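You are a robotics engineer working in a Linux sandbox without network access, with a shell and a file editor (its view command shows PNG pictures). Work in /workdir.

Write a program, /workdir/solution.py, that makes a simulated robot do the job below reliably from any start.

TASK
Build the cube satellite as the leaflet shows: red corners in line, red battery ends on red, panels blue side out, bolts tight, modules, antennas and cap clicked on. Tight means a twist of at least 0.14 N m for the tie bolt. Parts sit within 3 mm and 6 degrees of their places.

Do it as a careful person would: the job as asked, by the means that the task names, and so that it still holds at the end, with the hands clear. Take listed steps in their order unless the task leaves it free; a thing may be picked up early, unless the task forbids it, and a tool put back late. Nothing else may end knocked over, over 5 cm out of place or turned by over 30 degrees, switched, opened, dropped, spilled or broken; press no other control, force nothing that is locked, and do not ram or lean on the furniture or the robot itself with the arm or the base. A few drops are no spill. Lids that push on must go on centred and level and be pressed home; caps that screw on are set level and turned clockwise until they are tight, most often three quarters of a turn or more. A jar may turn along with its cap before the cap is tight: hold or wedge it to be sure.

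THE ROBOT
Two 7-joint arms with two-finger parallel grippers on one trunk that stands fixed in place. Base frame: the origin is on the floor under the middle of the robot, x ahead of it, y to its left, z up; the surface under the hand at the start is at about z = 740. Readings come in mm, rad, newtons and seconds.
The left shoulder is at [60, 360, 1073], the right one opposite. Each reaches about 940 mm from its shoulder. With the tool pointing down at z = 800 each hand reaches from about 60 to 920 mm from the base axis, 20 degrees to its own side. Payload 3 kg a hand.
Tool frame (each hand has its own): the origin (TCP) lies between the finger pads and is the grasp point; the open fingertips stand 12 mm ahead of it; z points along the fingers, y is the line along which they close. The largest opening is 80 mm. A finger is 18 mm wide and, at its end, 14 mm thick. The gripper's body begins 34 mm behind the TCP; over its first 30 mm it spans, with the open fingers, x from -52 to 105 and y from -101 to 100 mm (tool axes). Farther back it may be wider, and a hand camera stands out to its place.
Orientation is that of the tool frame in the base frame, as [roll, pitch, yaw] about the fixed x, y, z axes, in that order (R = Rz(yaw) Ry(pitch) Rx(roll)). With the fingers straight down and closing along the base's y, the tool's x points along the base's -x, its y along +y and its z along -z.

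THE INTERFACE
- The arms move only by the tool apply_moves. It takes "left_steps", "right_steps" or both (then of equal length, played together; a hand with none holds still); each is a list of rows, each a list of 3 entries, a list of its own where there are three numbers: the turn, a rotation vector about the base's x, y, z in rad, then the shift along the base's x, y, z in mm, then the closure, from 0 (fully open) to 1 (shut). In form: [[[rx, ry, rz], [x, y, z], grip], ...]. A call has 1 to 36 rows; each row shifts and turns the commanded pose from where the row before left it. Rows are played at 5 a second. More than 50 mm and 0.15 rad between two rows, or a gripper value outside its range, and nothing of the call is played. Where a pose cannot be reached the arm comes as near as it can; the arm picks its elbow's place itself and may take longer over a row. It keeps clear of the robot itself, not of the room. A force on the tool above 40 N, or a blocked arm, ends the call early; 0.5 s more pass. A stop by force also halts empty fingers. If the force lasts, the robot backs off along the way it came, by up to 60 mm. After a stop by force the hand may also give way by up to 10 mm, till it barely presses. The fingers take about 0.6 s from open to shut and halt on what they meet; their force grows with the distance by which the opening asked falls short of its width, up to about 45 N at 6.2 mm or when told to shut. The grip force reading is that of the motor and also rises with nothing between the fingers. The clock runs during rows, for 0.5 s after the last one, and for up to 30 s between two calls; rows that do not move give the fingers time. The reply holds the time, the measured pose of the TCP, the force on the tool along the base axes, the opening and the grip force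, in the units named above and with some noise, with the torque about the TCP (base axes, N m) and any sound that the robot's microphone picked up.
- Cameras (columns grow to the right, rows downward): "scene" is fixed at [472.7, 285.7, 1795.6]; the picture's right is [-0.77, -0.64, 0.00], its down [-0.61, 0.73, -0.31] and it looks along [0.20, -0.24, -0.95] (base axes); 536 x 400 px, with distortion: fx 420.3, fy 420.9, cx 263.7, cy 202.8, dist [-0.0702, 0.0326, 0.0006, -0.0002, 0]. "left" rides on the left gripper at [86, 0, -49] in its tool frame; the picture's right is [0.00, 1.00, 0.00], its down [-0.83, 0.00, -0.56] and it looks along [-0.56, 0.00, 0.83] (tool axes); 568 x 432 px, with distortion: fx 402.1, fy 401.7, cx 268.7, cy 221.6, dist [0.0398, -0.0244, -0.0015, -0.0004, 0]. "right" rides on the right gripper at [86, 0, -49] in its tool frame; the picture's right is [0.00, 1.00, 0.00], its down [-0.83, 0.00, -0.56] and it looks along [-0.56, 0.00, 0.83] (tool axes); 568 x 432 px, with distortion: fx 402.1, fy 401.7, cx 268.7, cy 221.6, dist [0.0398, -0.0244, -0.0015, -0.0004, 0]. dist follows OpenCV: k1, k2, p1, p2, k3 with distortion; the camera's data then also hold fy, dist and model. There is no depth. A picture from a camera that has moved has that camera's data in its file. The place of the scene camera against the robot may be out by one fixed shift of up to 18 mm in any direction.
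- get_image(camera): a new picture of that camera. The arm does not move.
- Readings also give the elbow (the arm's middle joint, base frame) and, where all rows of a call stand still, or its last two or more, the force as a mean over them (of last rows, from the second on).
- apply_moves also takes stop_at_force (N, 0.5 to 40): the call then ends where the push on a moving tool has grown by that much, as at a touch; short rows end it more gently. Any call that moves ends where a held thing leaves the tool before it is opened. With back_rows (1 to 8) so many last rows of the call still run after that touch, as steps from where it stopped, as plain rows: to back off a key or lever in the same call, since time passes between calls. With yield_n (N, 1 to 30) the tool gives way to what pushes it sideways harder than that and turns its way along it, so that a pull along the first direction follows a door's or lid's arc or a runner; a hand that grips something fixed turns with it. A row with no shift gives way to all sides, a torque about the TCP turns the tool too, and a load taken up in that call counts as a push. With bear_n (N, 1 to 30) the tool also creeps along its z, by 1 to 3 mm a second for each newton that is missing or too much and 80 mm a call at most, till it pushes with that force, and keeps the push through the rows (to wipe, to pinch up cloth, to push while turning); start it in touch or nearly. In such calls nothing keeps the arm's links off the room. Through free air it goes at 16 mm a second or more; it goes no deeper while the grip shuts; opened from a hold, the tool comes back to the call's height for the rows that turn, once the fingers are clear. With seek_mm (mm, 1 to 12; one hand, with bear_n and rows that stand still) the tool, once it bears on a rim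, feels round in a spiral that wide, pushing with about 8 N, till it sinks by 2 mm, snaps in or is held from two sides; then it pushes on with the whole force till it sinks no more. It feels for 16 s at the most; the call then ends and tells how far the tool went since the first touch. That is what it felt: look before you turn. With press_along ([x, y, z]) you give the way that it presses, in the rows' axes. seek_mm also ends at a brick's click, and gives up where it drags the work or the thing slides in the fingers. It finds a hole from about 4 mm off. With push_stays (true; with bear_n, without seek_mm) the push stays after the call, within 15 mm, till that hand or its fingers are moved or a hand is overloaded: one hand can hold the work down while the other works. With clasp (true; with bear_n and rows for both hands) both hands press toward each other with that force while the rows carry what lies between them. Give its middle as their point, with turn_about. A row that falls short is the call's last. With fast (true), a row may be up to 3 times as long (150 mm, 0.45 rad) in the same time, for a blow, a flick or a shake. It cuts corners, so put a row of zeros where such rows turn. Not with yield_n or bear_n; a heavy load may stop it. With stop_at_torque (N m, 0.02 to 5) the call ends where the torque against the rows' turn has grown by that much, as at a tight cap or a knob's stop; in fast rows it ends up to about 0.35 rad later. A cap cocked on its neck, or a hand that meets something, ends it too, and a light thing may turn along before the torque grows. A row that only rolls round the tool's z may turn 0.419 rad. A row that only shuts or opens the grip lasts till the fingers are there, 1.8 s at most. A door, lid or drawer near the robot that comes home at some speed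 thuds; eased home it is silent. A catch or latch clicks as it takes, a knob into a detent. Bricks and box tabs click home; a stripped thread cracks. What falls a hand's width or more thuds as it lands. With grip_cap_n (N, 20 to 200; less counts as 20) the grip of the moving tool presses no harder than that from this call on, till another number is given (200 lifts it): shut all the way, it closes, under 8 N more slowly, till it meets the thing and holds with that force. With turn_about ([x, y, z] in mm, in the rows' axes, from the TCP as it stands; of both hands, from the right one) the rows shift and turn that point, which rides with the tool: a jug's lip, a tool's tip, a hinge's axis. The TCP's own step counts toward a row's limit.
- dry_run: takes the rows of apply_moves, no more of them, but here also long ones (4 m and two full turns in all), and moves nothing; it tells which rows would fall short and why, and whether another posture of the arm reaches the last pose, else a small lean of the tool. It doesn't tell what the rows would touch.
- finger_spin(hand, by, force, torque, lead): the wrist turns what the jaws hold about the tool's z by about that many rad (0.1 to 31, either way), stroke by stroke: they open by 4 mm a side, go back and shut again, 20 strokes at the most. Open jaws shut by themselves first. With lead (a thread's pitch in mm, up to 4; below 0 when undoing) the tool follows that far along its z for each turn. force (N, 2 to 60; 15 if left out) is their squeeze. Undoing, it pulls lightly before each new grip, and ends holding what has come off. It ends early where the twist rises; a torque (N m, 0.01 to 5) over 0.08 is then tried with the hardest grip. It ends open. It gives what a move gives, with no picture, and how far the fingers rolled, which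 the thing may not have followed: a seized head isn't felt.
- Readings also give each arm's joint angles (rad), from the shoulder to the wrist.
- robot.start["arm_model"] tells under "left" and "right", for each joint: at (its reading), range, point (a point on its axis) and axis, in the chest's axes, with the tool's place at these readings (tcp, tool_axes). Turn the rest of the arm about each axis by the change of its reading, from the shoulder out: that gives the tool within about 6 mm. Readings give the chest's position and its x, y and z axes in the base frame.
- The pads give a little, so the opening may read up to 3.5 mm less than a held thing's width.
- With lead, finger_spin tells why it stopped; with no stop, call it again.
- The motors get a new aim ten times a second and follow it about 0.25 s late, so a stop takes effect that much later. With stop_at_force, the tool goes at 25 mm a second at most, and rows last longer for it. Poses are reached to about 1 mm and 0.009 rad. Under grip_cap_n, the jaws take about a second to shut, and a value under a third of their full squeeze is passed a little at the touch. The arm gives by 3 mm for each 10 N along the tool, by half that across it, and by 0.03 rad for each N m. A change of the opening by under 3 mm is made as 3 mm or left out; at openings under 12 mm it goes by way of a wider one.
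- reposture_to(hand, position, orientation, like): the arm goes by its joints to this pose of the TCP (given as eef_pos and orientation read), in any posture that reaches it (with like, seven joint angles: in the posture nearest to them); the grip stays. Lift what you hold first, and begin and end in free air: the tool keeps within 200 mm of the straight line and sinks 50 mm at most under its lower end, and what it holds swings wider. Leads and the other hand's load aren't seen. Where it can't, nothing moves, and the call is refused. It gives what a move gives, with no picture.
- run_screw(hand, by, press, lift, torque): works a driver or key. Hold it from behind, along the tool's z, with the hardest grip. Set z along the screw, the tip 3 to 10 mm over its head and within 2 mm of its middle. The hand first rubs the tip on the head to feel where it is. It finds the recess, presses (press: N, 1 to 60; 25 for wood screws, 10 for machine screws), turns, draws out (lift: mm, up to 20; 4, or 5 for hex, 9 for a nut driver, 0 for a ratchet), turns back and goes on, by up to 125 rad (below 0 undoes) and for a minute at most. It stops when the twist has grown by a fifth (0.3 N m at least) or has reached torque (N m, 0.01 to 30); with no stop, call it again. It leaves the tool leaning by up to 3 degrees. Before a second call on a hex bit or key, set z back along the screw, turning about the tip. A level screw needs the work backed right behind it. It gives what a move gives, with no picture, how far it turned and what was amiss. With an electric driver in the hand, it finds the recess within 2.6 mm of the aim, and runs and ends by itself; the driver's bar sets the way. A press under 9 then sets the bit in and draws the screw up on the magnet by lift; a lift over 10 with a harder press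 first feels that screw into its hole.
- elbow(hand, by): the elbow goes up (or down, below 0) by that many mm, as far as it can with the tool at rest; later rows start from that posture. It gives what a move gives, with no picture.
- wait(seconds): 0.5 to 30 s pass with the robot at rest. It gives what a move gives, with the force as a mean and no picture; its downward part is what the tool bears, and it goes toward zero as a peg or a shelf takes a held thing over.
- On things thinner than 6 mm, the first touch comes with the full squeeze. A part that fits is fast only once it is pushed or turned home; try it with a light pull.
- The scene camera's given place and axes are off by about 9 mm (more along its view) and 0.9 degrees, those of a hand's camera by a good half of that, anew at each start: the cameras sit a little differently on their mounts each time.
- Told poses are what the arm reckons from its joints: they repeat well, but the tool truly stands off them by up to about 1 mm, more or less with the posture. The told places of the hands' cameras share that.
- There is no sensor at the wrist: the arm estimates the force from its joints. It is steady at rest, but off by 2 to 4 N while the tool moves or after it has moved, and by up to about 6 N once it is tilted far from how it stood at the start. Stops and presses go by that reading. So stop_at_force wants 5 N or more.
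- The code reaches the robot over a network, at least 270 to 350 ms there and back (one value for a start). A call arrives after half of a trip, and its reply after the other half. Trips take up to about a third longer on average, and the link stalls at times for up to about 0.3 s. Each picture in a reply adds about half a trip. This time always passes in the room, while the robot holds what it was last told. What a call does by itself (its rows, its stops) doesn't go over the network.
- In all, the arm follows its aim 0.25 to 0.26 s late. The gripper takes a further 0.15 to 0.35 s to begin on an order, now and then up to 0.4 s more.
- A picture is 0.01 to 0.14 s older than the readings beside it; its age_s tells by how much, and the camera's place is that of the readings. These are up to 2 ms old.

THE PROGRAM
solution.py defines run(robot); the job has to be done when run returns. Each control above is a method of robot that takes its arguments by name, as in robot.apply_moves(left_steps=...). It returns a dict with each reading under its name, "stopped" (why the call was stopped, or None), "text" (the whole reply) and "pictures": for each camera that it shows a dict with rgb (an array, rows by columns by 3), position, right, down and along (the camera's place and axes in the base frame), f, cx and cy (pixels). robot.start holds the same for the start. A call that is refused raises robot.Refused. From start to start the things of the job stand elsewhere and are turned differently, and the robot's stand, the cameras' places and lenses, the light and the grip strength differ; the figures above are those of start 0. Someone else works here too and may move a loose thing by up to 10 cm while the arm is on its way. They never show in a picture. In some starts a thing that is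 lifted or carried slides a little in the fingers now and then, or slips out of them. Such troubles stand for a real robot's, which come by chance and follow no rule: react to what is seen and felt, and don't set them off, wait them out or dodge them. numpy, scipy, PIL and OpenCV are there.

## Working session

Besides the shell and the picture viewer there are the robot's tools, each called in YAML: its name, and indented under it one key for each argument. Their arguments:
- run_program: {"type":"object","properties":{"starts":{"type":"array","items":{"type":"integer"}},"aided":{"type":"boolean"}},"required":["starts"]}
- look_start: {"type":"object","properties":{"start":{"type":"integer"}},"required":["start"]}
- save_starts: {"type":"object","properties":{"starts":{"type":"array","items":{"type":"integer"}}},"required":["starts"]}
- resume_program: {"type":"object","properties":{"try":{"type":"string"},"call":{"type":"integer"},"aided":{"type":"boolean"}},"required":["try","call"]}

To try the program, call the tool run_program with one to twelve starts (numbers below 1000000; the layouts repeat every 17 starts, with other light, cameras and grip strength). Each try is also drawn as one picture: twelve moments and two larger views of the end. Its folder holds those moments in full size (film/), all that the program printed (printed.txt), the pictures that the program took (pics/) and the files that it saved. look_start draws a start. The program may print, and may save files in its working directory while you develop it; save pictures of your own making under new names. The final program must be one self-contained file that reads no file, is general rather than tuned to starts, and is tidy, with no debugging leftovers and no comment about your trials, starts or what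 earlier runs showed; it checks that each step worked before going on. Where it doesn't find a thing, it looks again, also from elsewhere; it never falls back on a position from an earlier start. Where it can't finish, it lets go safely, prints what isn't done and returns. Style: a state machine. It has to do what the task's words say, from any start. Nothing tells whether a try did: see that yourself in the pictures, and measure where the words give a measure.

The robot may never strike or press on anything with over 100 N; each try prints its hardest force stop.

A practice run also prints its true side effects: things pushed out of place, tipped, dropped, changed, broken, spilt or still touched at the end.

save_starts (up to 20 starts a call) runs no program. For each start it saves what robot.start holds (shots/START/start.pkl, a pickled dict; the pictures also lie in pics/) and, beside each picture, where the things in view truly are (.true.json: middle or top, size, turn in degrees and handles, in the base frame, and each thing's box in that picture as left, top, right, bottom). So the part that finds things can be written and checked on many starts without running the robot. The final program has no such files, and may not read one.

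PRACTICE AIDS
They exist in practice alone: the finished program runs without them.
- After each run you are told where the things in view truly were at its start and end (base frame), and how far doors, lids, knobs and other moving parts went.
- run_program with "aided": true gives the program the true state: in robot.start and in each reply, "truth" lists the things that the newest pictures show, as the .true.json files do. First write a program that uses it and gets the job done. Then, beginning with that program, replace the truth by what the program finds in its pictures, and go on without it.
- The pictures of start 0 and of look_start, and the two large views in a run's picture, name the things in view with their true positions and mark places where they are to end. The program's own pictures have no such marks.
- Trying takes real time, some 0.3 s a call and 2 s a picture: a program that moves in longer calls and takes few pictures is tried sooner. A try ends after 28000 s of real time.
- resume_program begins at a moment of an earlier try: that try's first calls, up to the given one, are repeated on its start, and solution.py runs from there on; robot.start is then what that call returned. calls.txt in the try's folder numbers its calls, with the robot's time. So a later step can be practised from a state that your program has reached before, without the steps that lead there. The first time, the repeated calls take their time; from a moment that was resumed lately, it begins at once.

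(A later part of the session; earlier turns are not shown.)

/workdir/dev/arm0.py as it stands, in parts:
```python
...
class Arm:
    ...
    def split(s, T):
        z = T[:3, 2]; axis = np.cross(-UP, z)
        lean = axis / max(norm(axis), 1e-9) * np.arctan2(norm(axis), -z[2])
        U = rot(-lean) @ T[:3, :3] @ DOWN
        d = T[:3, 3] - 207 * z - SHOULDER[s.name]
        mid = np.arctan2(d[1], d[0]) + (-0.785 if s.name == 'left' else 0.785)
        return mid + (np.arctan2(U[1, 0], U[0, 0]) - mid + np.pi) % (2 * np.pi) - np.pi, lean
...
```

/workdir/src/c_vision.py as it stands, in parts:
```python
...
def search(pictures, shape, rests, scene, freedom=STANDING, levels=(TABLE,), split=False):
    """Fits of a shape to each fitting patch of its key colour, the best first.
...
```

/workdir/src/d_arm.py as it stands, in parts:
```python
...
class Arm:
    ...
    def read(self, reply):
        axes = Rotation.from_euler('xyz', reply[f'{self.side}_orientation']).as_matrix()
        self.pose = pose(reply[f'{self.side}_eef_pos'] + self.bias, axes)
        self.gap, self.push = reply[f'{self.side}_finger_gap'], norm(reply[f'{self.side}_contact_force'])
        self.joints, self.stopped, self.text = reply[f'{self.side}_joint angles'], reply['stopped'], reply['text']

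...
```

run_program:
  starts: [113,114,115,116,117,118,119,120,121,122,123,124]

```text
start 113: the program ran to its end; ended at 2133 s after 692 calls; force stops 1, the hardest at 40 N; side effects: none; picture: runs/035_start113/film.png
truly, at the start (base frame, mm): yellow battery deck middle [675.0, 287.0, 757.0], turned -100.0 degrees; green computer deck middle [671.0, 440.0, 757.0], turned -110.0 degrees; blue radio deck middle [882.0, 250.0, 757.0], turned -93.0 degrees; top plate middle [824.0, 467.0, 751.0], turned -63.0 degrees; battery cell middle [609.0, -70.0, 755.0], turned -90.0 degrees; battery cell middle [651.0, -70.0, 755.0], turned -90.0 degrees; solar panel middle [820.0, -124.0, 785.0], turned -90.0 degrees; solar panel middle [820.0, -216.0, 785.0], turned -90.0 degrees; solar panel middle [868.0, -124.0, 785.0], turned -90.0 degrees; solar panel middle [870.0, -216.0, 785.0], turned -90.0 degrees; orange plug in module middle [618.0, -170.0, 750.0], turned -113.0 degrees; purple plug in module middle [660.0, -239.0, 750.0], turned -127.0 degrees; tie bolt middle [730.0, -50.0, 800.0], turned -90.0 degrees; tie bolt middle [730.0, -94.0, 800.0], turned -90.0 degrees; tie bolt middle [730.0, -138.0, 800.0], turned -90.0 degrees; tie bolt middle [730.0, -182.0, 800.0], turned -90.0 degrees
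truly, at the end (base frame, mm): yellow battery deck middle [770.0, 100.0, 779.0], turned -90.0 degrees; green computer deck middle [770.0, 100.0, 807.0], turned -90.0 degrees; blue radio deck middle [770.0, 100.0, 835.0], turned -90.0 degrees; top plate middle [770.0, 100.0, 857.0], turned -90.0 degrees; solar panel middle [724.0, 100.0, 803.0], turned -90.0 degrees; solar panel middle [770.0, 54.0, 803.0], turned 0.0 degrees; tie bolt middle [813.0, 143.0, 812.0], turned 55.0 degrees; tie bolt middle [813.0, 57.0, 812.0], turned -99.0 degrees; tie bolt middle [727.0, 143.0, 812.0], turned -46.0 degrees; tie bolt middle [727.0, 57.0, 812.0], turned 28.0 degrees; whip antenna middle [807.0, 100.0, 890.0], turned 150.0 degrees; whip antenna middle [733.0, 100.0, 890.0], turned 33.0 degrees; lens cap middle [770.0, 100.0, 864.0], turned 155.0 degrees
The satellite is built.
t2133 rt4529 blocked {'orange': 2, 'panel': 3} | mishaps {'panel:stopped in row 4 (right hand): the held thing': 1, 'panel:the fingers met something above the panel': 3, 'bolt:stopped in row 16 (right hand): the held thin': 1, 'bolt:stopped in row 6 (left hand): the held thing ': 1, 'antenna:stopped in row 22 (right hand): the held thin': 1}

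start 114: the program ran to its end; ended at 1966 s after 595 calls; force stops 1, the hardest at 40 N; side effects: none; picture: runs/035_start114/film.png
truly, at the start (base frame, mm): yellow battery deck middle [681.0, 301.0, 757.0], turned -88.0 degrees; green computer deck middle [642.0, 420.0, 757.0], turned -91.0 degrees; blue radio deck middle [812.0, 276.0, 757.0], turned -90.0 degrees; top plate middle [799.0, 472.0, 751.0], turned -52.0 degrees; battery cell middle [609.0, -70.0, 755.0], turned -90.0 degrees; battery cell middle [651.0, -70.0, 755.0], turned -90.0 degrees; solar panel middle [820.0, -124.0, 785.0], turned -90.0 degrees; solar panel middle [820.0, -216.0, 785.0], turned -90.0 degrees; solar panel middle [868.0, -124.0, 785.0], turned -90.0 degrees; solar panel middle [870.0, -216.0, 785.0], turned -90.0 degrees; orange plug in module middle [676.0, -170.0, 750.0], turned -86.0 degrees; purple plug in module middle [684.0, -237.0, 750.0], turned -126.0 degrees; tie bolt middle [730.0, -50.0, 800.0], turned -90.0 degrees; tie bolt middle [730.0, -94.0, 800.0], turned -90.0 degrees; tie bolt middle [730.0, -138.0, 800.0], turned -90.0 degrees; tie bolt middle [730.0, -182.0, 800.0], turned -90.0 degrees
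truly, at the end (base frame, mm): yellow battery deck middle [770.0, 100.0, 779.0], turned -90.0 degrees; green computer deck middle [771.0, 100.0, 807.0], turned -90.0 degrees; blue radio deck middle [771.0, 100.0, 835.0], turned -90.0 degrees; top plate middle [771.0, 99.0, 857.0], turned -90.0 degrees; solar panel middle [771.0, 53.0, 803.0], turned 0.0 degrees; solar panel middle [724.0, 100.0, 803.0], turned 90.0 degrees; tie bolt middle [813.0, 143.0, 812.0], turned 42.0 degrees; tie bolt middle [813.0, 57.0, 812.0], turned -70.0 degrees; tie bolt middle [727.0, 143.0, 812.0], turned 85.0 degrees; tie bolt middle [727.0, 57.0, 812.0], turned 85.0 degrees; whip antenna middle [734.0, 99.0, 890.0], turned 121.0 degrees; whip antenna middle [808.0, 99.0, 890.0], turned 131.0 degrees; lens cap middle [771.0, 99.0, 864.0], turned 151.0 degrees
The satellite is built.
t1966 rt4273 blocked None | mishaps {'cell:stopped in row 8 (left hand): the held thing ': 1, 'blue deck:the fingers met something above the blue deck': 1, 'panel:stopped in row 6 (right hand): the held thing': 1}

start 115: the program ran to its end; ended at 1836 s after 550 calls; force stops 0; side effects: none; picture: runs/035_start115/film.png
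truly, at the start (base frame, mm): yellow battery deck middle [620.0, 245.0, 757.0], turned -87.0 degrees; green computer deck middle [636.0, 376.0, 757.0], turned -107.0 degrees; blue radio deck middle [817.0, 328.0, 757.0], turned -83.0 degrees; top plate middle [860.0, 460.0, 751.0], turned -100.0 degrees; battery cell middle [609.0, -70.0, 755.0], turned -90.0 degrees; battery cell middle [651.0, -70.0, 755.0], turned -90.0 degrees; solar panel middle [820.0, -124.0, 785.0], turned -90.0 degrees; solar panel middle [820.0, -216.0, 785.0], turned -90.0 degrees; solar panel middle [868.0, -124.0, 785.0], turned -90.0 degrees; solar panel middle [870.0, -216.0, 785.0], turned -90.0 degrees; orange plug in module middle [623.0, -183.0, 750.0], turned -58.0 degrees; purple plug in module middle [598.0, -232.0, 750.0], turned -84.0 degrees; tie bolt middle [730.0, -50.0, 800.0], turned -90.0 degrees; tie bolt middle [730.0, -94.0, 800.0], turned -90.0 degrees; tie bolt middle [730.0, -138.0, 800.0], turned -90.0 degrees; tie bolt middle [730.0, -182.0, 800.0], turned -90.0 degrees
truly, at the end (base frame, mm): yellow battery deck middle [770.0, 100.0, 779.0], turned -90.0 degrees; green computer deck middle [770.0, 100.0, 807.0], turned -90.0 degrees; blue radio deck middle [770.0, 100.0, 835.0], turned -90.0 degrees; top plate middle [771.0, 100.0, 857.0], turned -90.0 degrees; solar panel middle [771.0, 146.0, 803.0], turned 180.0 degrees; solar panel middle [724.0, 100.0, 803.0], turned -90.0 degrees; tie bolt middle [813.0, 143.0, 812.0], turned 50.0 degrees; tie bolt middle [813.0, 57.0, 812.0], turned -74.0 degrees; tie bolt middle [727.0, 57.0, 812.0], turned 95.0 degrees; tie bolt middle [727.0, 143.0, 812.0], turned 81.0 degrees; whip antenna middle [734.0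, 100.0, 890.0], turned 119.0 degrees; whip antenna middle [808.0, 100.0, 890.0], turned 134.0 degrees; lens cap middle [771.0, 100.0, 864.0], turned -17.0 degrees
The satellite is built.
t1836 rt4307 blocked None | mishaps {'cap:the cap is not where it was': 1}

start 116: the program ran to its end; ended at 1878 s after 562 calls; force stops 0; side effects: none; picture: runs/035_start116/film.png
truly, at the start (base frame, mm): yellow battery deck middle [666.0, 258.0, 757.0], turned -85.0 degrees; green computer deck middle [631.0, 471.0, 757.0], turned -106.0 degrees; blue radio deck middle [819.0, 250.0, 757.0], turned -99.0 degrees; top plate middle [801.0, 481.0, 751.0], turned -54.0 degrees; battery cell middle [609.0, -70.0, 755.0], turned -90.0 degrees; battery cell middle [651.0, -70.0, 755.0], turned -90.0 degrees; solar panel middle [820.0, -124.0, 785.0], turned -90.0 degrees; solar panel middle [820.0, -216.0, 785.0], turned -90.0 degrees; solar panel middle [868.0, -124.0, 785.0], turned -90.0 degrees; solar panel middle [870.0, -216.0, 785.0], turned -90.0 degrees; orange plug in module middle [677.0, -211.0, 750.0], turned -80.0 degrees; purple plug in module middle [581.0, -225.0, 750.0], turned -78.0 degrees; tie bolt middle [730.0, -50.0, 800.0], turned -90.0 degrees; tie bolt middle [730.0, -94.0, 800.0], turned -90.0 degrees; tie bolt middle [730.0, -138.0, 800.0], turned -90.0 degrees; tie bolt middle [730.0, -182.0, 800.0], turned -90.0 degrees
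truly, at the end (base frame, mm): yellow battery deck middle [770.0, 100.0, 779.0], turned -90.0 degrees; green computer deck middle [770.0, 100.0, 807.0], turned -90.0 degrees; blue radio deck middle [770.0, 100.0, 835.0], turned -90.0 degrees; top plate middle [770.0, 100.0, 857.0], turned -90.0 degrees; solar panel middle [770.0, 53.0, 803.0], turned 0.0 degrees; solar panel middle [724.0, 100.0, 803.0], turned -90.0 degrees; tie bolt middle [813.0, 143.0, 812.0], turned 55.0 degrees; tie bolt middle [813.0, 57.0, 812.0], turned -104.0 degrees; tie bolt middle [727.0, 143.0, 812.0], turned 89.0 degrees; tie bolt middle [727.0, 57.0, 812.0], turned 24.0 degrees; whip antenna middle [733.0, 100.0, 890.0], turned 122.0 degrees; whip antenna middle [807.0, 100.0, 890.0], turned 135.0 degrees; lens cap middle [770.0, 100.0, 864.0], turned -50.0 degrees
The satellite is built.
t1878 rt4144 blocked {'purple': 2, 'antenna': 1} | mishaps {'green deck:the green deck is not where it was': 1}

start 117: the program ran to its end; ended at 1843 s after 552 calls; force stops 0; side effects: none; picture: runs/035_start117/film.png
truly, at the start (base frame, mm): yellow battery deck middle [647.0, 252.0, 757.0], turned -91.0 degrees; green computer deck middle [712.0, 467.0, 757.0], turned -114.0 degrees; blue radio deck middle [772.0, 287.0, 757.0], turned -90.0 degrees; top plate middle [935.0, 419.0, 751.0], turned -106.0 degrees; battery cell middle [609.0, -70.0, 755.0], turned -90.0 degrees; battery cell middle [651.0, -70.0, 755.0], turned -90.0 degrees; solar panel middle [820.0, -124.0, 785.0], turned -90.0 degrees; solar panel middle [820.0, -216.0, 785.0], turned -90.0 degrees; solar panel middle [868.0, -124.0, 785.0], turned -90.0 degrees; solar panel middle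 [870.0, -216.0, 785.0], turned -90.0 degrees; orange plug in module middle [650.0, -180.0, 750.0], turned -107.0 degrees; purple plug in module middle [613.0, -146.0, 750.0], turned -94.0 degrees; tie bolt middle [730.0, -50.0, 800.0], turned -90.0 degrees; tie bolt middle [730.0, -94.0, 800.0], turned -90.0 degrees; tie bolt middle [730.0, -138.0, 800.0], turned -90.0 degrees; tie bolt middle [730.0, -182.0, 800.0], turned -90.0 degrees
truly, at the end (base frame, mm): yellow battery deck middle [770.0, 100.0, 779.0], turned -90.0 degrees; green computer deck middle [770.0, 100.0, 807.0], turned -90.0 degrees; blue radio deck middle [770.0, 100.0, 835.0], turned -90.0 degrees; top plate middle [770.0, 99.0, 857.0], turned -90.0 degrees; solar panel middle [771.0, 53.0, 803.0], turned 0.0 degrees; solar panel middle [724.0, 99.0, 803.0], turned -90.0 degrees; tie bolt middle [813.0, 143.0, 812.0], turned 45.0 degrees; tie bolt middle [813.0, 57.0, 812.0], turned -72.0 degrees; tie bolt middle [727.0, 143.0, 812.0], turned 93.0 degrees; tie bolt middle [727.0, 57.0, 812.0], turned 86.0 degrees; whip antenna middle [733.0, 99.0, 890.0], turned 121.0 degrees; whip antenna middle [807.0, 100.0, 890.0], turned 134.0 degrees; lens cap middle [770.0, 99.0, 864.0], turned 173.0 degrees
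The satellite is built.
t1843 rt4322 blocked None | mishaps {'blue deck:the blue deck is not where it was': 1}

start 118: the program ran to its end; ended at 2086 s after 627 calls; force stops 0; side effects: none; picture: runs/035_start118/film.png
truly, at the start (base frame, mm): yellow battery deck middle [621.0, 214.0, 757.0], turned -89.0 degrees; green computer deck middle [645.0, 437.0, 757.0], turned -90.0 degrees; blue radio deck middle [877.0, 263.0, 757.0], turned -79.0 degrees; top plate middle [855.0, 443.0, 751.0], turned -58.0 degrees; battery cell middle [609.0, -70.0, 755.0], turned -90.0 degrees; battery cell middle [651.0, -70.0, 755.0], turned -90.0 degrees; solar panel middle [820.0, -124.0, 785.0], turned -90.0 degrees; solar panel middle [820.0, -216.0, 785.0], turned -90.0 degrees; solar panel middle [868.0, -124.0, 785.0], turned -90.0 degrees; solar panel middle [870.0, -216.0, 785.0], turned -90.0 degrees; orange plug in module middle [678.0, -148.0, 750.0], turned -65.0 degrees; purple plug in module middle [605.0, -220.0, 750.0], turned -128.0 degrees; tie bolt middle [730.0, -50.0, 800.0], turned -90.0 degrees; tie bolt middle [730.0, -94.0, 800.0], turned -90.0 degrees; tie bolt middle [730.0, -138.0, 800.0], turned -90.0 degrees; tie bolt middle [730.0, -182.0, 800.0], turned -90.0 degrees
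truly, at the end (base frame, mm): yellow battery deck middle [770.0, 100.0, 779.0], turned -90.0 degrees; green computer deck middle [770.0, 100.0, 807.0], turned -90.0 degrees; blue radio deck middle [770.0, 100.0, 835.0], turned -90.0 degrees; top plate middle [770.0, 100.0, 857.0], turned -90.0 degrees; solar panel middle [724.0, 100.0, 803.0], turned -90.0 degrees; tie bolt middle [813.0, 143.0, 812.0], turned 59.0 degrees; tie bolt middle [813.0, 57.0, 812.0], turned -99.0 degrees; tie bolt middle [727.0, 143.0, 812.0], turned 86.0 degrees; tie bolt middle [727.0, 57.0, 812.0], turned 23.0 degrees; whip antenna middle [733.0, 100.0, 890.0], turned 119.0 degrees; whip antenna middle [807.0, 100.0, 890.0], turned 135.0 degrees; lens cap middle [770.0, 100.0, 864.0], turned 156.0 degrees
The satellite is built.
t2086 rt4649 blocked {'panel': 1, 'antenna': 2} | mishaps {'blue deck:stopped in row 4 (left hand): the held thing ': 1, 'panel:stopped in row 1 (right hand): the held thing': 1, 'panel:stopped in row 15 (right hand): the held thin': 1}

start 119: the program ran to its end; ended at 1847 s after 565 calls; force stops 0; side effects: none; picture: runs/035_start119/film.png
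truly, at the start (base frame, mm): yellow battery deck middle [623.0, 272.0, 757.0], turned -95.0 degrees; green computer deck middle [648.0, 419.0, 757.0], turned -77.0 degrees; blue radio deck middle [795.0, 279.0, 757.0], turned -98.0 degrees; top plate middle [797.0, 415.0, 751.0], turned -91.0 degrees; battery cell middle [609.0, -70.0, 755.0], turned -90.0 degrees; battery cell middle [651.0, -70.0, 755.0], turned -90.0 degrees; solar panel middle [820.0, -124.0, 785.0], turned -90.0 degrees; solar panel middle [820.0, -216.0, 785.0], turned -90.0 degrees; solar panel middle [868.0, -124.0, 785.0], turned -90.0 degrees; solar panel middle [870.0, -216.0, 785.0], turned -90.0 degrees; orange plug in module middle [688.0, -165.0, 750.0], turned -87.0 degrees; purple plug in module middle [618.0, -215.0, 750.0], turned -113.0 degrees; tie bolt middle [730.0, -50.0, 800.0], turned -90.0 degrees; tie bolt middle [730.0, -94.0, 800.0], turned -90.0 degrees; tie bolt middle [730.0, -138.0, 800.0], turned -90.0 degrees; tie bolt middle [730.0, -182.0, 800.0], turned -90.0 degrees
truly, at the end (base frame, mm): yellow battery deck middle [770.0, 100.0, 779.0], turned -90.0 degrees; green computer deck middle [770.0, 100.0, 807.0], turned -90.0 degrees; blue radio deck middle [770.0, 100.0, 835.0], turned -90.0 degrees; top plate middle [770.0, 100.0, 857.0], turned -90.0 degrees; solar panel middle [771.0, 146.0, 803.0], turned 180.0 degrees; solar panel middle [724.0, 100.0, 803.0], turned -90.0 degrees; tie bolt middle [813.0, 143.0, 812.0], turned 46.0 degrees; tie bolt middle [813.0, 57.0, 812.0], turned -106.0 degrees; tie bolt middle [727.0, 57.0, 812.0], turned 49.0 degrees; tie bolt middle [727.0, 143.0, 812.0], turned 88.0 degrees; whip antenna middle [733.0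, 100.0, 890.0], turned 122.0 degrees; whip antenna middle [807.0, 100.0, 890.0], turned 135.0 degrees; lens cap middle [770.0, 100.0, 864.0], turned 143.0 degrees
The satellite is built.
t1847 rt4095 blocked None | mishaps {'blue deck:the blue deck is not where it was': 1}

start 120: the program ran to its end; ended at 2052 s after 555 calls; force stops 1, the hardest at 40 N; side effects: none; picture: runs/035_start120/film.png
truly, at the start (base frame, mm): yellow battery deck middle [636.0, 279.0, 757.0], turned -73.0 degrees; green computer deck middle [681.0, 480.0, 757.0], turned -121.0 degrees; blue radio deck middle [779.0, 287.0, 757.0], turned -112.0 degrees; top plate middle [837.0, 447.0, 751.0], turned -87.0 degrees; battery cell middle [609.0, -70.0, 755.0], turned -90.0 degrees; battery cell middle [651.0, -70.0, 755.0], turned -90.0 degrees; solar panel middle [820.0, -124.0, 785.0], turned -90.0 degrees; solar panel middle [820.0, -216.0, 785.0], turned -90.0 degrees; solar panel middle [868.0, -124.0, 785.0], turned -90.0 degrees; solar panel middle [870.0, -216.0, 785.0], turned -90.0 degrees; orange plug in module middle [663.0, -137.0, 750.0], turned -62.0 degrees; purple plug in module middle [643.0, -191.0, 750.0], turned -75.0 degrees; tie bolt middle [730.0, -50.0, 800.0], turned -90.0 degrees; tie bolt middle [730.0, -94.0, 800.0], turned -90.0 degrees; tie bolt middle [730.0, -138.0, 800.0], turned -90.0 degrees; tie bolt middle [730.0, -182.0, 800.0], turned -90.0 degrees
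truly, at the end (base frame, mm): yellow battery deck middle [770.0, 100.0, 779.0], turned -90.0 degrees; green computer deck middle [770.0, 100.0, 807.0], turned -90.0 degrees; blue radio deck middle [770.0, 100.0, 835.0], turned -90.0 degrees; top plate middle [770.0, 100.0, 857.0], turned -90.0 degrees; solar panel middle [771.0, 146.0, 803.0], turned 180.0 degrees; solar panel middle [724.0, 100.0, 803.0], turned -90.0 degrees; tie bolt middle [813.0, 143.0, 812.0], turned 58.0 degrees; tie bolt middle [813.0, 57.0, 812.0], turned -113.0 degrees; tie bolt middle [727.0, 143.0, 812.0], turned 89.0 degrees; tie bolt middle [727.0, 57.0, 812.0], turned 28.0 degrees; whip antenna middle [733.0, 100.0, 890.0], turned 121.0 degrees; whip antenna middle [807.0, 100.0, 890.0], turned 135.0 degrees; lens cap middle [770.0, 100.0, 864.0], turned -7.0 degrees
The satellite is built.
t2051 rt4580 blocked {'purple': 1} | mishaps {'bolt:a bolt does not run down its thread': 2}

start 121: the program ran to its end; ended at 1808 s after 554 calls; force stops 0; side effects: none; picture: runs/035_start121/film.png
truly, at the start (base frame, mm): yellow battery deck middle [657.0, 238.0, 757.0], turned -68.0 degrees; green computer deck middle [641.0, 462.0, 757.0], turned -70.0 degrees; blue radio deck middle [835.0, 269.0, 757.0], turned -102.0 degrees; top plate middle [798.0, 426.0, 751.0], turned -73.0 degrees; battery cell middle [609.0, -70.0, 755.0], turned -90.0 degrees; battery cell middle [651.0, -70.0, 755.0], turned -90.0 degrees; solar panel middle [820.0, -124.0, 785.0], turned -90.0 degrees; solar panel middle [820.0, -216.0, 785.0], turned -90.0 degrees; solar panel middle [868.0, -124.0, 785.0], turned -90.0 degrees; solar panel middle [870.0, -216.0,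 785.0], turned -90.0 degrees; orange plug in module middle [666.0, -190.0, 750.0], turned -108.0 degrees; purple plug in module middle [568.0, -153.0, 750.0], turned -85.0 degrees; tie bolt middle [730.0, -50.0, 800.0], turned -90.0 degrees; tie bolt middle [730.0, -94.0, 800.0], turned -90.0 degrees; tie bolt middle [730.0, -138.0, 800.0], turned -90.0 degrees; tie bolt middle [730.0, -182.0, 800.0], turned -90.0 degrees
truly, at the end (base frame, mm): yellow battery deck middle [770.0, 99.0, 779.0], turned -90.0 degrees; green computer deck middle [771.0, 99.0, 807.0], turned -90.0 degrees; blue radio deck middle [770.0, 99.0, 835.0], turned -90.0 degrees; top plate middle [770.0, 99.0, 857.0], turned -90.0 degrees; solar panel middle [771.0, 53.0, 803.0], turned 0.0 degrees; solar panel middle [724.0, 99.0, 803.0], turned -90.0 degrees; tie bolt middle [813.0, 143.0, 812.0], turned 42.0 degrees; tie bolt middle [813.0, 57.0, 812.0], turned -69.0 degrees; whip antenna middle [807.0, 99.0, 890.0], turned 135.0 degrees; lens cap middle [770.0, 99.0, 864.0], turned -73.0 degrees
The satellite is built.
t1808 rt4104 blocked {'cell': 2, 'purple': 2} | mishaps {}

start 122: the program ran to its end; ended at 1799 s after 535 calls; force stops 0; side effects: none; picture: runs/035_start122/film.png
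truly, at the start (base frame, mm): yellow battery deck middle [619.0, 250.0, 757.0], turned -80.0 degrees; green computer deck middle [643.0, 448.0, 757.0], turned -103.0 degrees; blue radio deck middle [807.0, 290.0, 757.0], turned -111.0 degrees; top plate middle [801.0, 467.0, 751.0], turned -106.0 degrees; battery cell middle [609.0, -70.0, 755.0], turned -90.0 degrees; battery cell middle [651.0, -69.0, 755.0], turned -92.0 degrees; solar panel middle [820.0, -124.0, 785.0], turned -90.0 degrees; solar panel middle [820.0, -216.0, 785.0], turned -90.0 degrees; solar panel middle [868.0, -124.0, 785.0], turned -90.0 degrees; solar panel middle [870.0, -216.0, 785.0], turned -90.0 degrees; orange plug in module middle [654.0, -171.0, 750.0], turned -62.0 degrees; purple plug in module middle [598.0, -179.0, 750.0], turned -87.0 degrees; tie bolt middle [730.0, -50.0, 800.0], turned -90.0 degrees; tie bolt middle [730.0, -94.0, 800.0], turned -90.0 degrees; tie bolt middle [730.0, -138.0, 800.0], turned -90.0 degrees; tie bolt middle [730.0, -182.0, 800.0], turned -90.0 degrees
truly, at the end (base frame, mm): yellow battery deck middle [770.0, 100.0, 779.0], turned -90.0 degrees; green computer deck middle [771.0, 100.0, 807.0], turned -90.0 degrees; blue radio deck middle [770.0, 100.0, 835.0], turned -90.0 degrees; top plate middle [770.0, 100.0, 857.0], turned -90.0 degrees; solar panel middle [770.0, 53.0, 803.0], turned 0.0 degrees; solar panel middle [724.0, 100.0, 803.0], turned -90.0 degrees; tie bolt middle [813.0, 143.0, 812.0], turned 40.0 degrees; tie bolt middle [813.0, 57.0, 812.0], turned -69.0 degrees; tie bolt middle [727.0, 143.0, 812.0], turned 84.0 degrees; tie bolt middle [727.0, 57.0, 812.0], turned 88.0 degrees; whip antenna middle [733.0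, 100.0, 890.0], turned 120.0 degrees; whip antenna middle [807.0, 100.0, 890.0], turned 136.0 degrees; lens cap middle [770.0, 100.0, 864.0], turned 117.0 degrees
The satellite is built.
t1799 rt4260 blocked {'orange': 1} | mishaps {}

start 123: the program ran to its end; ended at 1877 s after 547 calls; force stops 0; side effects: none; picture: runs/035_start123/film.png
truly, at the start (base frame, mm): yellow battery deck middle [618.0, 199.0, 757.0], turned -93.0 degrees; green computer deck middle [642.0, 414.0, 757.0], turned -129.0 degrees; blue radio deck middle [822.0, 287.0, 757.0], turned -108.0 degrees; top plate middle [797.0, 463.0, 751.0], turned -102.0 degrees; battery cell middle [609.0, -70.0, 755.0], turned -90.0 degrees; battery cell middle [651.0, -70.0, 755.0], turned -90.0 degrees; solar panel middle [820.0, -124.0, 785.0], turned -90.0 degrees; solar panel middle [820.0, -216.0, 785.0], turned -90.0 degrees; solar panel middle [868.0, -124.0, 785.0], turned -90.0 degrees; solar panel middle [870.0, -216.0, 785.0], turned -90.0 degrees; orange plug in module middle [644.0, -181.0, 750.0], turned -102.0 degrees; purple plug in module middle [577.0, -258.0, 750.0], turned -77.0 degrees; tie bolt middle [730.0, -50.0, 800.0], turned -90.0 degrees; tie bolt middle [730.0, -94.0, 800.0], turned -90.0 degrees; tie bolt middle [730.0, -138.0, 800.0], turned -90.0 degrees; tie bolt middle [730.0, -182.0, 800.0], turned -90.0 degrees
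truly, at the end (base frame, mm): yellow battery deck middle [770.0, 100.0, 779.0], turned -90.0 degrees; green computer deck middle [770.0, 100.0, 807.0], turned -90.0 degrees; blue radio deck middle [770.0, 100.0, 835.0], turned -90.0 degrees; top plate middle [770.0, 100.0, 857.0], turned -90.0 degrees; solar panel middle [771.0, 53.0, 803.0], turned 0.0 degrees; solar panel middle [724.0, 99.0, 803.0], turned -90.0 degrees; tie bolt middle [813.0, 143.0, 812.0], turned 57.0 degrees; tie bolt middle [813.0, 57.0, 812.0], turned -110.0 degrees; tie bolt middle [727.0, 57.0, 812.0], turned 26.0 degrees; tie bolt middle [727.0, 143.0, 812.0], turned 81.0 degrees; whip antenna middle [733.0, 100.0, 890.0], turned 121.0 degrees; whip antenna middle [807.0, 100.0, 890.0], turned 134.0 degrees; lens cap middle [770.0, 100.0, 864.0], turned 102.0 degrees
The satellite is built.
t1877 rt4191 blocked {'orange': 2} | mishaps {'bolt:a bolt does not run down its thread': 1}

start 124: the program ran to its end; ended at 1867 s after 563 calls; force stops 0; side effects: none; picture: runs/035_start124/film.png
truly, at the start (base frame, mm): yellow battery deck middle [623.0, 253.0, 757.0], turned -91.0 degrees; green computer deck middle [632.0, 434.0, 757.0], turned -118.0 degrees; blue radio deck middle [750.0, 274.0, 757.0], turned -92.0 degrees; top plate middle [792.0, 446.0, 751.0], turned -89.0 degrees; battery cell middle [609.0, -70.0, 755.0], turned -90.0 degrees; battery cell middle [651.0, -70.0, 755.0], turned -90.0 degrees; solar panel middle [820.0, -124.0, 785.0], turned -90.0 degrees; solar panel middle [820.0, -216.0, 785.0], turned -90.0 degrees; solar panel middle [868.0, -124.0, 785.0], turned -90.0 degrees; solar panel middle [870.0, -216.0, 785.0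], turned -90.0 degrees; orange plug in module middle [685.0, -216.0, 750.0], turned -101.0 degrees; purple plug in module middle [656.0, -147.0, 750.0], turned -118.0 degrees; tie bolt middle [730.0, -50.0, 800.0], turned -90.0 degrees; tie bolt middle [730.0, -94.0, 800.0], turned -90.0 degrees; tie bolt middle [730.0, -138.0, 800.0], turned -90.0 degrees; tie bolt middle [730.0, -182.0, 800.0], turned -90.0 degrees
truly, at the end (base frame, mm): yellow battery deck middle [770.0, 100.0, 779.0], turned -90.0 degrees; green computer deck middle [770.0, 99.0, 807.0], turned -90.0 degrees; blue radio deck middle [770.0, 99.0, 835.0], turned -90.0 degrees; top plate middle [770.0, 99.0, 857.0], turned -90.0 degrees; solar panel middle [771.0, 146.0, 803.0], turned -180.0 degrees; solar panel middle [724.0, 100.0, 803.0], turned -90.0 degrees; tie bolt middle [813.0, 143.0, 812.0], turned 58.0 degrees; tie bolt middle [813.0, 57.0, 812.0], turned -68.0 degrees; tie bolt middle [727.0, 143.0, 812.0], turned 85.0 degrees; tie bolt middle [727.0, 57.0, 812.0], turned 85.0 degrees; whip antenna middle [733.0, 99.0, 890.0], turned 121.0 degrees; whip antenna middle [807.0, 99.0, 890.0], turned 131.0 degrees; lens cap middle [770.0, 99.0, 864.0], turned -177.0 degrees
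The satellite is built.
t1867 rt4207 blocked None | mishaps {'cell:stopped in row 10 (left hand): the held thing': 1}
```

```bash
cd /workdir; for s in 120 123; do n=$(grep -n "^TIGHTEN" runs/035_start$s/out.txt | head -1 | cut -d: -f1); echo == $s; sed -n "$n,\$p" runs/035_start$s/out.txt | awk '/plan cap/{exit} {print}' | grep -v "look\|CHOOSE\|snap\|track" | sed -E 's/stops so far[^N]*N//; s/ +/ /g' | cut -c1-260 | grep -v " n[0-9] (\| n1[0-9] (\| n[23][0-9] (" ; done
```

```text
== 120
TIGHTEN t945 cpu70 rt2325 tries 0 bolt
 #427 r n6 f7 (726.7 57.4 871.1 y0 l-0) gap 30.0 gf 0 F [0, -1, 2] 
 rests (726.9 56.7 757.0 y-0.0 t0.0) vs seat [0. 0. 0.] 0.0 fast True
TIGHTEN t1120 cpu71 rt2691 tries 0 bolt
 #437 l n6 f7 (726.9 142.4 871.7 y0 l-0) gap 29.7 gf 0 F [1, 0, 2] 
 rests (726.9 142.7 757.0 y-0.0 t0.0) vs seat [0. 0. 0.] 0.0 fast True
TIGHTEN t1298 cpu71 rt3069 tries 0 bolt
 #446 l n6 f7 (813.0 56.8 871.2 y-15 l-5) gap 30.5 gf 0 F [0, 0, 2] 
 !! MISHAP Mishap a bolt does not run down its thread
 rests (812.9 56.7 757.0 y-0.0 t0.0) vs seat [0. 0. 0.] 0.0 fast False
RECOVER t1564 cpu72 rt3590 tries 1 bolt
TIGHTEN t1566 cpu72 rt3592 tries 1 bolt
 #457 l n6 f7 (813.4 56.9 870.7 y-15 l-5) gap 30.0 gf 0 F [0, 1, 1] 
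 !! MISHAP Mishap a bolt does not run down its thread
 rests (812.9 56.7 757.0 y-0.0 t0.0) vs seat [0. 0. 0.] 0.0 fast False
RECOVER t1680 cpu73 rt3881 tries 2 bolt
TIGHTEN t1682 cpu73 rt3883 tries 2 bolt
 #468 l n6 f7 (812.8 57.0 870.3 y-15 l-5) gap 29.1 gf 0 F [0, 0, 3] 
 rests (812.9 56.7 757.0 y-0.0 t0.0) vs seat [0. 0. 0.] 0.0 fast True
TIGHTEN t1709 cpu73 rt3949 tries 0 bolt
 #475 l n6 f7 (813.9 143.1 871.1 y-0 l-0) gap 30.8 gf 0 F [1, 0, 2] 
 rests (812.9 142.7 757.0 y-0.0 t0.0) vs seat [0. 0. 0.] 0.0 fast True
== 123
TIGHTEN t930 cpu72 rt2313 tries 0 bolt
 #434 l n6 f7 (813.8 143.8 871.0 y-0 l0) gap 29.8 gf 0 F [-1, 0, 1]
 rests (813.1 142.9 757.0 y-0.1 t0.0) vs seat [0. 0. 0.] 0.0 fast True
TIGHTEN t1108 cpu73 rt2667 tries 0 bolt
 #443 l n6 f7 (813.7 57.1 871.4 y-15 l-5) gap 31.2 gf 0 F [0, 0, 3]
 !! MISHAP Mishap a bolt does not run down its thread
 rests (813.0 56.9 757.0 y-0.1 t0.0) vs seat [0. 0. 0.] 0.0 fast False
RECOVER t1329 cpu73 rt3162 tries 1 bolt
TIGHTEN t1331 cpu73 rt3164 tries 1 bolt
 #454 l n6 f7 (813.9 57.0 870.8 y-15 l-5) gap 30.6 gf 0 F [2, 0, 2]
 rests (813.0 56.9 757.0 y-0.1 t0.0) vs seat [0. 0. 0.] 0.0 fast True
TIGHTEN t1380 cpu74 rt3269 tries 0 bolt
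 #461 l n6 f7 (727.0 56.6 871.6 y0 l-0) gap 30.1 gf 0 F [-2, 1, 2]
 rests (727.0 57.0 757.0 y-0.1 t0.0) vs seat [0. 0. 0.] 0.0 fast True
TIGHTEN t1547 cpu75 rt3570 tries 0 bolt
 #470 l n6 f7 (727.8 142.9 870.7 y0 l0) gap 31.0 gf 0 F [0, 0, 3]
 rests (727.1 143.0 757.0 y-0.1 t0.0) vs seat [0. 0. 0.] 0.0 fast True
```

```bash
cd /workdir && for s in 113 114 120; do echo == $s; n=$(grep -n "hardest at 40" runs/035_start$s/out.txt | head -1 | cut -d: -f1); sed -n "$((n-9)),$((n+4))p" runs/035_start$s/out.txt | sed -E 's/ +/ /g' | cut -c1-250; done
```

```text
== 113
 #211 look r (727.3 82.9 932.3 y34 l-4)
 [189] track None (769.5 100.0 762.1 y-0.3 t0.0) e0.84 c0.74 n1142 d[0. 0. 0.1] 0.4s
 [194] track purple module (743.3 100.5 823.1 y-179.8 t0.4) e0.91 c0.95 n212 d[0.1 0. 0.2] 0.3s
 rests (743.2 100.4 822.8 y179.9 t0.0) vs seat [-0.2 0.3 1.3] 0.0 fast False
 snap 211
CHOOSE t419 cpu51 rt1084 tries 0.5 purple module
PRESS t419 cpu51 rt1084 tries 0.5 purple module
 #212 r n6 (745.9 101.0 876.0 y15 l-14) gap 0.0 gf 31 F [2, -1, -1]
 #213 r n4 (745.7 101.2 861.9 y15 l-14) gap 0.0 gf 31 F [2, -1, -2]
 #214 r n13 f27 (747.0 102.2 857.1 y15 l-14) gap 10.1 gf 0 F [1, -1, 1] q [ 0.6 1.1 0. 1. -0.1 0.9 0.4] heard: snap stops so far: 1, the hardest at 40 N stopped in row 11 (right hand): the force on the tool passed its limit at 40 N (the readings are 
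 #215 r n4 (746.3 100.9 901.8 y15 l-14) gap 0.0 gf 0 F [1, 0, -1] stops so far: 1, the hardest at 40 N
 #216 r n3 (746.3 100.8 901.7 y15 l-14) gap 49.7 gf 0 F [0, 0, -1] stops so far: 1, the hardest at 40 N
CHECK t432 cpu52 rt1126 tries 0.5 purple module
 #217 look r (746.3 100.8 901.7 y15 l-14)
== 114
 #198 look l (782.2 99.8 854.2 y-90 l10)
 [180] track blue deck inhand d[-0.2 0. 0. ] a[ 0. -0.2 -0. ] e0.73 n550 0.8s
 [181] track None (770.5 99.8 762.2 y0.1 t0.0) e0.87 c0.68 n364 d[ 0.2 -0.1 0.2] 0.2s
 held (770.2 100.3 831.5 y-0.0 t0.1) in hand [ -0.78 -11.96 6.73] feeler 0
LOWER t395 cpu47 rt975 tries 1 blue deck
 #199 l n4 (782.2 99.6 848.4 y-90 l10) gap 19.8 gf 29 F [0, -1, -2]
 #200 l n8 f6 (782.9 99.4 840.9 y-90 l10) gap 19.8 gf 29 F [-1, 0, 3]
 lowered in h -0.0
RELEASE t401 cpu47 rt998 tries 1 blue deck
 #201 l n3 (782.1 99.4 840.8 y-90 l10) gap 27.0 gf 1 F [-1, 0, 1] stops so far: 1, the hardest at 40 N stopped in row 2 (left hand): the force on the tool passed its limit at 40 N (the readings are from after the stop); the commanded pose is now the 
 #202 l n4 (782.3 99.7 855.8 y-90 l10) gap 26.7 gf 0 F [0, 0, -1] stops so far: 1, the hardest at 40 N
 #203 l n3 (783.1 99.4 885.2 y-90 l10) gap 26.7 gf 0 F [-1, -1, 0] stops so far: 1, the hardest at 40 N
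CHECK t405 cpu47 rt1021 tries 1.5 blue deck
 #204 look l (783.1 99.4 885.2 y-90 l10)
== 120
 #164 look l (741.8 96.4 913.7 y-21 l12)
 [168] track None (770.3 99.4 761.6 y-0.1 t0.1) e0.88 c0.76 n948 d[ 0.4 -0.3 -0.4] 0.3s
 [173] track orange module (744.4 99.6 795.1 y-179.9 t0.4) e0.99 c0.94 n209 d[ 0.2 -0. -0.1] 0.3s
 rests (744.1 99.7 795.2 y180.0 t0.0) vs seat [ 0.2 -0.1 1.7] 0.0 fast False
 snap 164
CHOOSE t341 cpu42 rt811 tries 0.5 orange module
PRESS t341 cpu42 rt811 tries 0.5 orange module
 #165 l n7 (743.8 99.7 848.9 y0 l-0) gap 0.0 gf 23 F [1, 0, 3]
 #166 l n4 (744.9 100.1 832.9 y0 l-0) gap 0.0 gf 23 F [0, 0, 2]
 #167 l n14 f27 (744.6 99.7 826.7 y0 l0) gap 10.1 gf 0 F [0, 0, 4] q [ 0.3 0.9 0.1 1.4 -0.1 0.9 0.4] heard: snap stops so far: 1, the hardest at 40 N stopped in row 11 (left hand): the force on the tool passed its limit at 40 N (the readings are from
 #168 l n5 (745.4 100.2 873.2 y0 l0) gap 0.0 gf 0 F [2, -1, 1] stops so far: 1, the hardest at 40 N
 #169 l n3 (745.1 100.0 873.0 y0 l0) gap 50.4 gf 0 F [1, 0, 2] stops so far: 1, the hardest at 40 N
CHECK t355 cpu42 rt847 tries 0.5 orange module
 #170 look l (745.1 100.0 873.0 y0 l0)
```

```bash
cd /workdir && sed -n '/^TIGHTEN t1298/,/^TIGHTEN t1709/p' runs/035_start120/out.txt | sed -E 's/stops so far[^N]*N//; s/ +/ /g' | grep -v "CHOOSE\|snap\|track\|look" | cut -c1-330; echo; sed -n '/^TIGHTEN t1108/,/^TIGHTEN t1547/p' runs/035_start123/out.txt | sed -E 's/stops so far[^N]*N//; s/ +/ /g' | grep " n0 " | cut -c1-330
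```

```text
TIGHTEN t1298 cpu71 rt3069 tries 0 bolt
 #443 l n18 (812.9 56.8 915.1 y-15 l-5) gap 30.5 gf 0 F [2, 1, 2] q [ 0.4 1.1 0.1 0.8 -0.1 1.2 0.2] 
 #445 l n3 (813.0 57.5 889.0 y-15 l-5) gap 30.5 gf 0 F [1, -1, 1] 
 #446 l n6 f7 (813.0 56.8 871.2 y-15 l-5) gap 30.5 gf 0 F [0, 0, 2] 
 #447 l n0 (812.5 56.6 872.7 y135 l5) gap 31.1 gf 0 F [1, 0, 2] fingers rolled: 19.373 strokes: 7
 #448 l n0 (813.5 57.1 872.3 y134 l5) gap 31.1 gf 0 F [0, 0, 2] fingers rolled: 15.708 strokes: 6
 #449 l n0 (811.4 57.2 873.5 y145 l6) gap 30.5 gf 0 F [0, -1, 2] fingers rolled: 12.392 strokes: 7
 #450 l n0 (811.8 56.6 883.5 y-61 l-6) gap 30.0 gf 0 F [-1, 1, 2] fingers rolled: 9.809 strokes: 6 stopped: it turns too hard, or the strokes slip, at about 0.19 N m
 #451 l n3 (811.7 56.6 883.4 y-61 l-6) gap 33.0 gf 0 F [-1, 1, 2] 
 #452 l n3 (811.4 56.4 928.3 y-61 l-6) gap 33.0 gf 0 F [-1, -1, 2] 
 !! MISHAP Mishap a bolt does not run down its thread
 rests (812.9 56.7 757.0 y-0.0 t0.0) vs seat [0. 0. 0.] 0.0 fast False
RECOVER t1564 cpu72 rt3590 tries 1 bolt
 #453 l n4 (811.6 56.5 953.7 y-61 l-6) gap 33.0 gf 0 F [0, 0, 2] 
TIGHTEN t1566 cpu72 rt3592 tries 1 bolt
 #454 l n8 (812.8 56.5 915.3 y-15 l-5) gap 30.0 gf 0 F [1, -1, 2] 
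 #456 l n3 (812.4 56.6 889.0 y-15 l-5) gap 30.0 gf 0 F [0, 0, 2] 
 #457 l n6 f7 (813.4 56.9 870.7 y-15 l-5) gap 30.0 gf 0 F [0, 1, 1] 
 #458 l n0 (809.7 59.3 875.8 y136 l5) gap 30.8 gf 0 F [0, -1, 2] fingers rolled: 14.137 strokes: 7
 #459 l n0 (810.7 56.9 881.1 y-33 l-6) gap 0.0 gf 23 F [0, 0, 2] fingers rolled: 3.63 strokes: 3 stopped: the grip shut on nothing
 #460 l n0 (810.8 56.8 881.1 y-33 l-6) gap 0.0 gf 24 F [0, 0, 2] fingers rolled: 0.0 strokes: 0 stopped: the jaws are shut, and hold nothing
 #461 l n0 (810.8 56.8 881.1 y-33 l-6) gap 0.0 gf 23 F [0, 0, 2] fingers rolled: 0.0 strokes: 0 stopped: the jaws are shut, and hold nothing
 #462 l n3 (810.8 56.8 881.1 y-33 l-6) gap 31.9 gf 0 F [0, 0, 1] 
 #463 l n3 (810.6 57.2 925.9 y-33 l-6) gap 31.9 gf 0 F [-1, 0, 0] 
 !! MISHAP Mishap a bolt does not run down its thread
 rests (812.9 56.7 757.0 y-0.0 t0.0) vs seat [0. 0. 0.] 0.0 fast False
RECOVER t1680 cpu73 rt3881 tries 2 bolt
 #464 l n4 (810.7 56.9 951.1 y-33 l-6) gap 31.9 gf 0 F [0, -1, 2] 
TIGHTEN t1682 cpu73 rt3883 tries 2 bolt
 #465 l n5 (812.6 56.3 916.1 y-15 l-5) gap 29.1 gf 0 F [1, 0, 3] 
 #467 l n3 (812.9 56.9 889.0 y-15 l-5) gap 29.1 gf 0 F [0, 1, 1] 
 #468 l n6 f7 (812.8 57.0 870.3 y-15 l-5) gap 29.1 gf 0 F [0, 0, 3] 
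 #469 l n0 (812.2 55.9 871.5 y-105 l4) gap 30.8 gf 0 F [0, 0, 2] fingers rolled: 1.414 strokes: 3 stopped: the twist at the wrist rose to the torque asked for
 #470 l n3 (812.2 55.9 871.5 y-105 l4) gap 30.8 gf 0 F [0, 0, 2] 
 #471 l n3 (811.9 56.6 916.3 y-105 l4) gap 30.8 gf 0 F [1, 0, 2] 
 rests (812.9 56.7 757.0 y-0.0 t0.0) vs seat [0. 0. 0.] 0.0 fast True
TIGHTEN t1709 cpu73 rt3949 tries 0 bolt

 #444 l n0 (812.8 57.5 872.0 y135 l5) gap 31.0 gf 0 F [-2, 0, 0] fingers rolled: 19.373 strokes: 7
 #445 l n0 (812.3 57.5 872.3 y135 l5) gap 31.0 gf 0 F [-1, 0, 0] fingers rolled: 15.708 strokes: 6
 #446 l n0 (813.0 57.5 872.9 y-176 l5) gap 30.9 gf 0 F [-3, 1, 2] fingers rolled: 2.269 strokes: 3 stopped: it turns too hard, or the strokes slip, at about 0.16 N m
 #447 l n0 (812.8 57.2 877.1 y144 l5) gap 30.6 gf 0 F [0, 1, 1] fingers rolled: 13.265 strokes: 6
 #455 l n0 (812.7 55.9 871.4 y-80 l-5) gap 30.1 gf 0 F [0, -1, 2] fingers rolled: 3.997 strokes: 5 stopped: the twist at the wrist rose to the torque asked for
 #462 l n0 (727.1 57.0 868.2 y129 l0) gap 31.2 gf 0 F [-2, 2, 2] fingers rolled: 19.722 strokes: 7
 #463 l n0 (727.0 57.2 867.7 y129 l1) gap 31.0 gf 0 F [0, 2, 2] fingers rolled: 15.708 strokes: 6
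 #464 l n0 (727.8 57.3 867.6 y-169 l1) gap 31.0 gf 0 F [-1, 1, 2] fingers rolled: 2.601 strokes: 4 stopped: the twist at the wrist rose to the torque asked for
```

```bash
cd /workdir && python3 - <<'E'
import re,glob
for d in sorted(glob.glob('runs/033_start1*')+glob.glob('runs/035_start1*')):
    L=open(d+'/out.txt').read().split('\n')
    for i,l in enumerate(L):
        if l.startswith('TIGHTEN'):
            seg=[]
            for m in L[i+1:]:
                if m[:1].isupper(): break
                seg.append(m)
            f=[m for m in seg if ' f7 ' in m]
            if not f: continue
            p=re.search(r'(\w) n\d+ f7 \((\S+) (\S+) (\S+) (\S+) (\S+)\)',f[0]).groups()
            if float(p[1])>800 and float(p[2])<80:
                print(d[5:],' '.join(p),' | '.join('%s z%s%s'%(re.search(r'rolled: (\S+)',m)[1][:4],re.search(r'\(\S+ \S+ (\S+)',m)[1],' T' if 'rose to' in m else ' HARD'+re.search(r'about (\S+)',m)[1] if 'too hard' in m else '') for m in seg if 'rolled' in m))
E
```

```text
033_start101 l 812.9 56.4 870.3 y-15 l-5 19.3 z871.6 | 15.5 z872.2 | 6.05 z875.3 | 7.22 z876.5 T
033_start102 l 812.7 57.4 871.2 y-15 l-5 19.3 z872.2 | 15.7 z873.0 | 3.47 z874.4 T
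033_start103 l 813.0 56.7 870.4 y-15 l-5 19.3 z870.8 | 15.5 z870.6 | 2.44 z870.0 HARD0.16 | 1.13 z870.6 T
033_start104 l 813.5 56.9 870.3 y-15 l-5 19.3 z871.5 | 15.5 z870.5 | 4.31 z870.9 T
033_start105 l 814.0 56.6 870.8 y-15 l-5 19.3 z871.2 | 15.5 z871.3 | 3.66 z871.7 T
033_start107 l 814.1 56.7 871.7 y-15 l-5 19.3 z871.3 | 15.7 z872.2 | 4.13 z874.1 T
033_start108 l 813.4 56.4 870.1 y-15 l-5 19.3 z870.9 | 15.7 z870.8 | 3.03 z871.1 T
033_start109 l 813.5 56.0 871.6 y-15 l-5 19.3 z873.3 | 15.7 z874.6 | 9.51 z876.7 T
033_start110 l 812.4 56.5 870.9 y-15 l-5 19.3 z872.5 | 15.5 z872.6 | 3.84 z874.2 T
033_start111 l 813.1 55.9 871.2 y-15 l-5 19.3 z871.7 | 15.5 z872.1 | 3.00 z872.2 T
033_start112 l 813.6 56.3 871.4 y-15 l-5 19.3 z871.7 | 15.5 z870.8 | 2.63 z870.4 T
035_start113 l 812.8 56.8 871.1 y-15 l-5 19.3 z871.8 | 15.7 z871.9 | 2.44 z871.8 T
035_start114 l 813.4 57.1 871.3 y-15 l-5 19.3 z872.1 | 15.7 z871.7 | 2.28 z872.1 T
035_start115 l 813.6 57.3 870.7 y-15 l-5 19.3 z871.1 | 15.7 z871.5 | 4.57 z871.1 T
035_start116 l 813.3 56.8 871.4 y-15 l-5 19.3 z871.8 | 15.5 z872.1 | 3.68 z872.1 T
035_start117 l 813.1 55.2 871.2 y-15 l-5 19.3 z873.9 | 15.7 z875.7 | 5.34 z874.7 T
035_start118 l 812.8 56.6 872.1 y-15 l-5 19.3 z872.6 | 15.7 z873.6 | 3.40 z874.4 T
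035_start119 l 813.0 57.1 871.0 y-15 l-5 19.3 z872.7 | 15.5 z874.1 | 4.8 z876.0 T
035_start120 l 813.0 56.8 871.2 y-15 l-5 19.3 z872.7 | 15.7 z872.3 | 12.3 z873.5 | 9.80 z883.5 HARD0.19
035_start120 l 813.4 56.9 870.7 y-15 l-5 14.1 z875.8 | 3.63 z881.1 | 0.0 z881.1 | 0.0 z881.1
035_start120 l 812.8 57.0 870.3 y-15 l-5 1.41 z871.5 T
035_start121 l 813.3 55.4 871.0 y-15 l-5 19.3 z871.8 | 15.7 z872.4 | 3.03 z874.1 T
035_start122 l 813.1 56.8 871.1 y-15 l-5 19.3 z871.4 | 15.7 z872.7 | 3.28 z872.5 T
035_start123 l 813.7 57.1 871.4 y-15 l-5 19.3 z872.0 | 15.7 z872.3 | 2.26 z872.9 HARD0.16 | 13.2 z877.1
035_start123 l 813.9 57.0 870.8 y-15 l-5 3.99 z871.4 T
035_start124 l 812.8 55.6 870.6 y-15 l-5 19.3 z871.0 | 15.5 z872.2 | 3.87 z873.1 T
```

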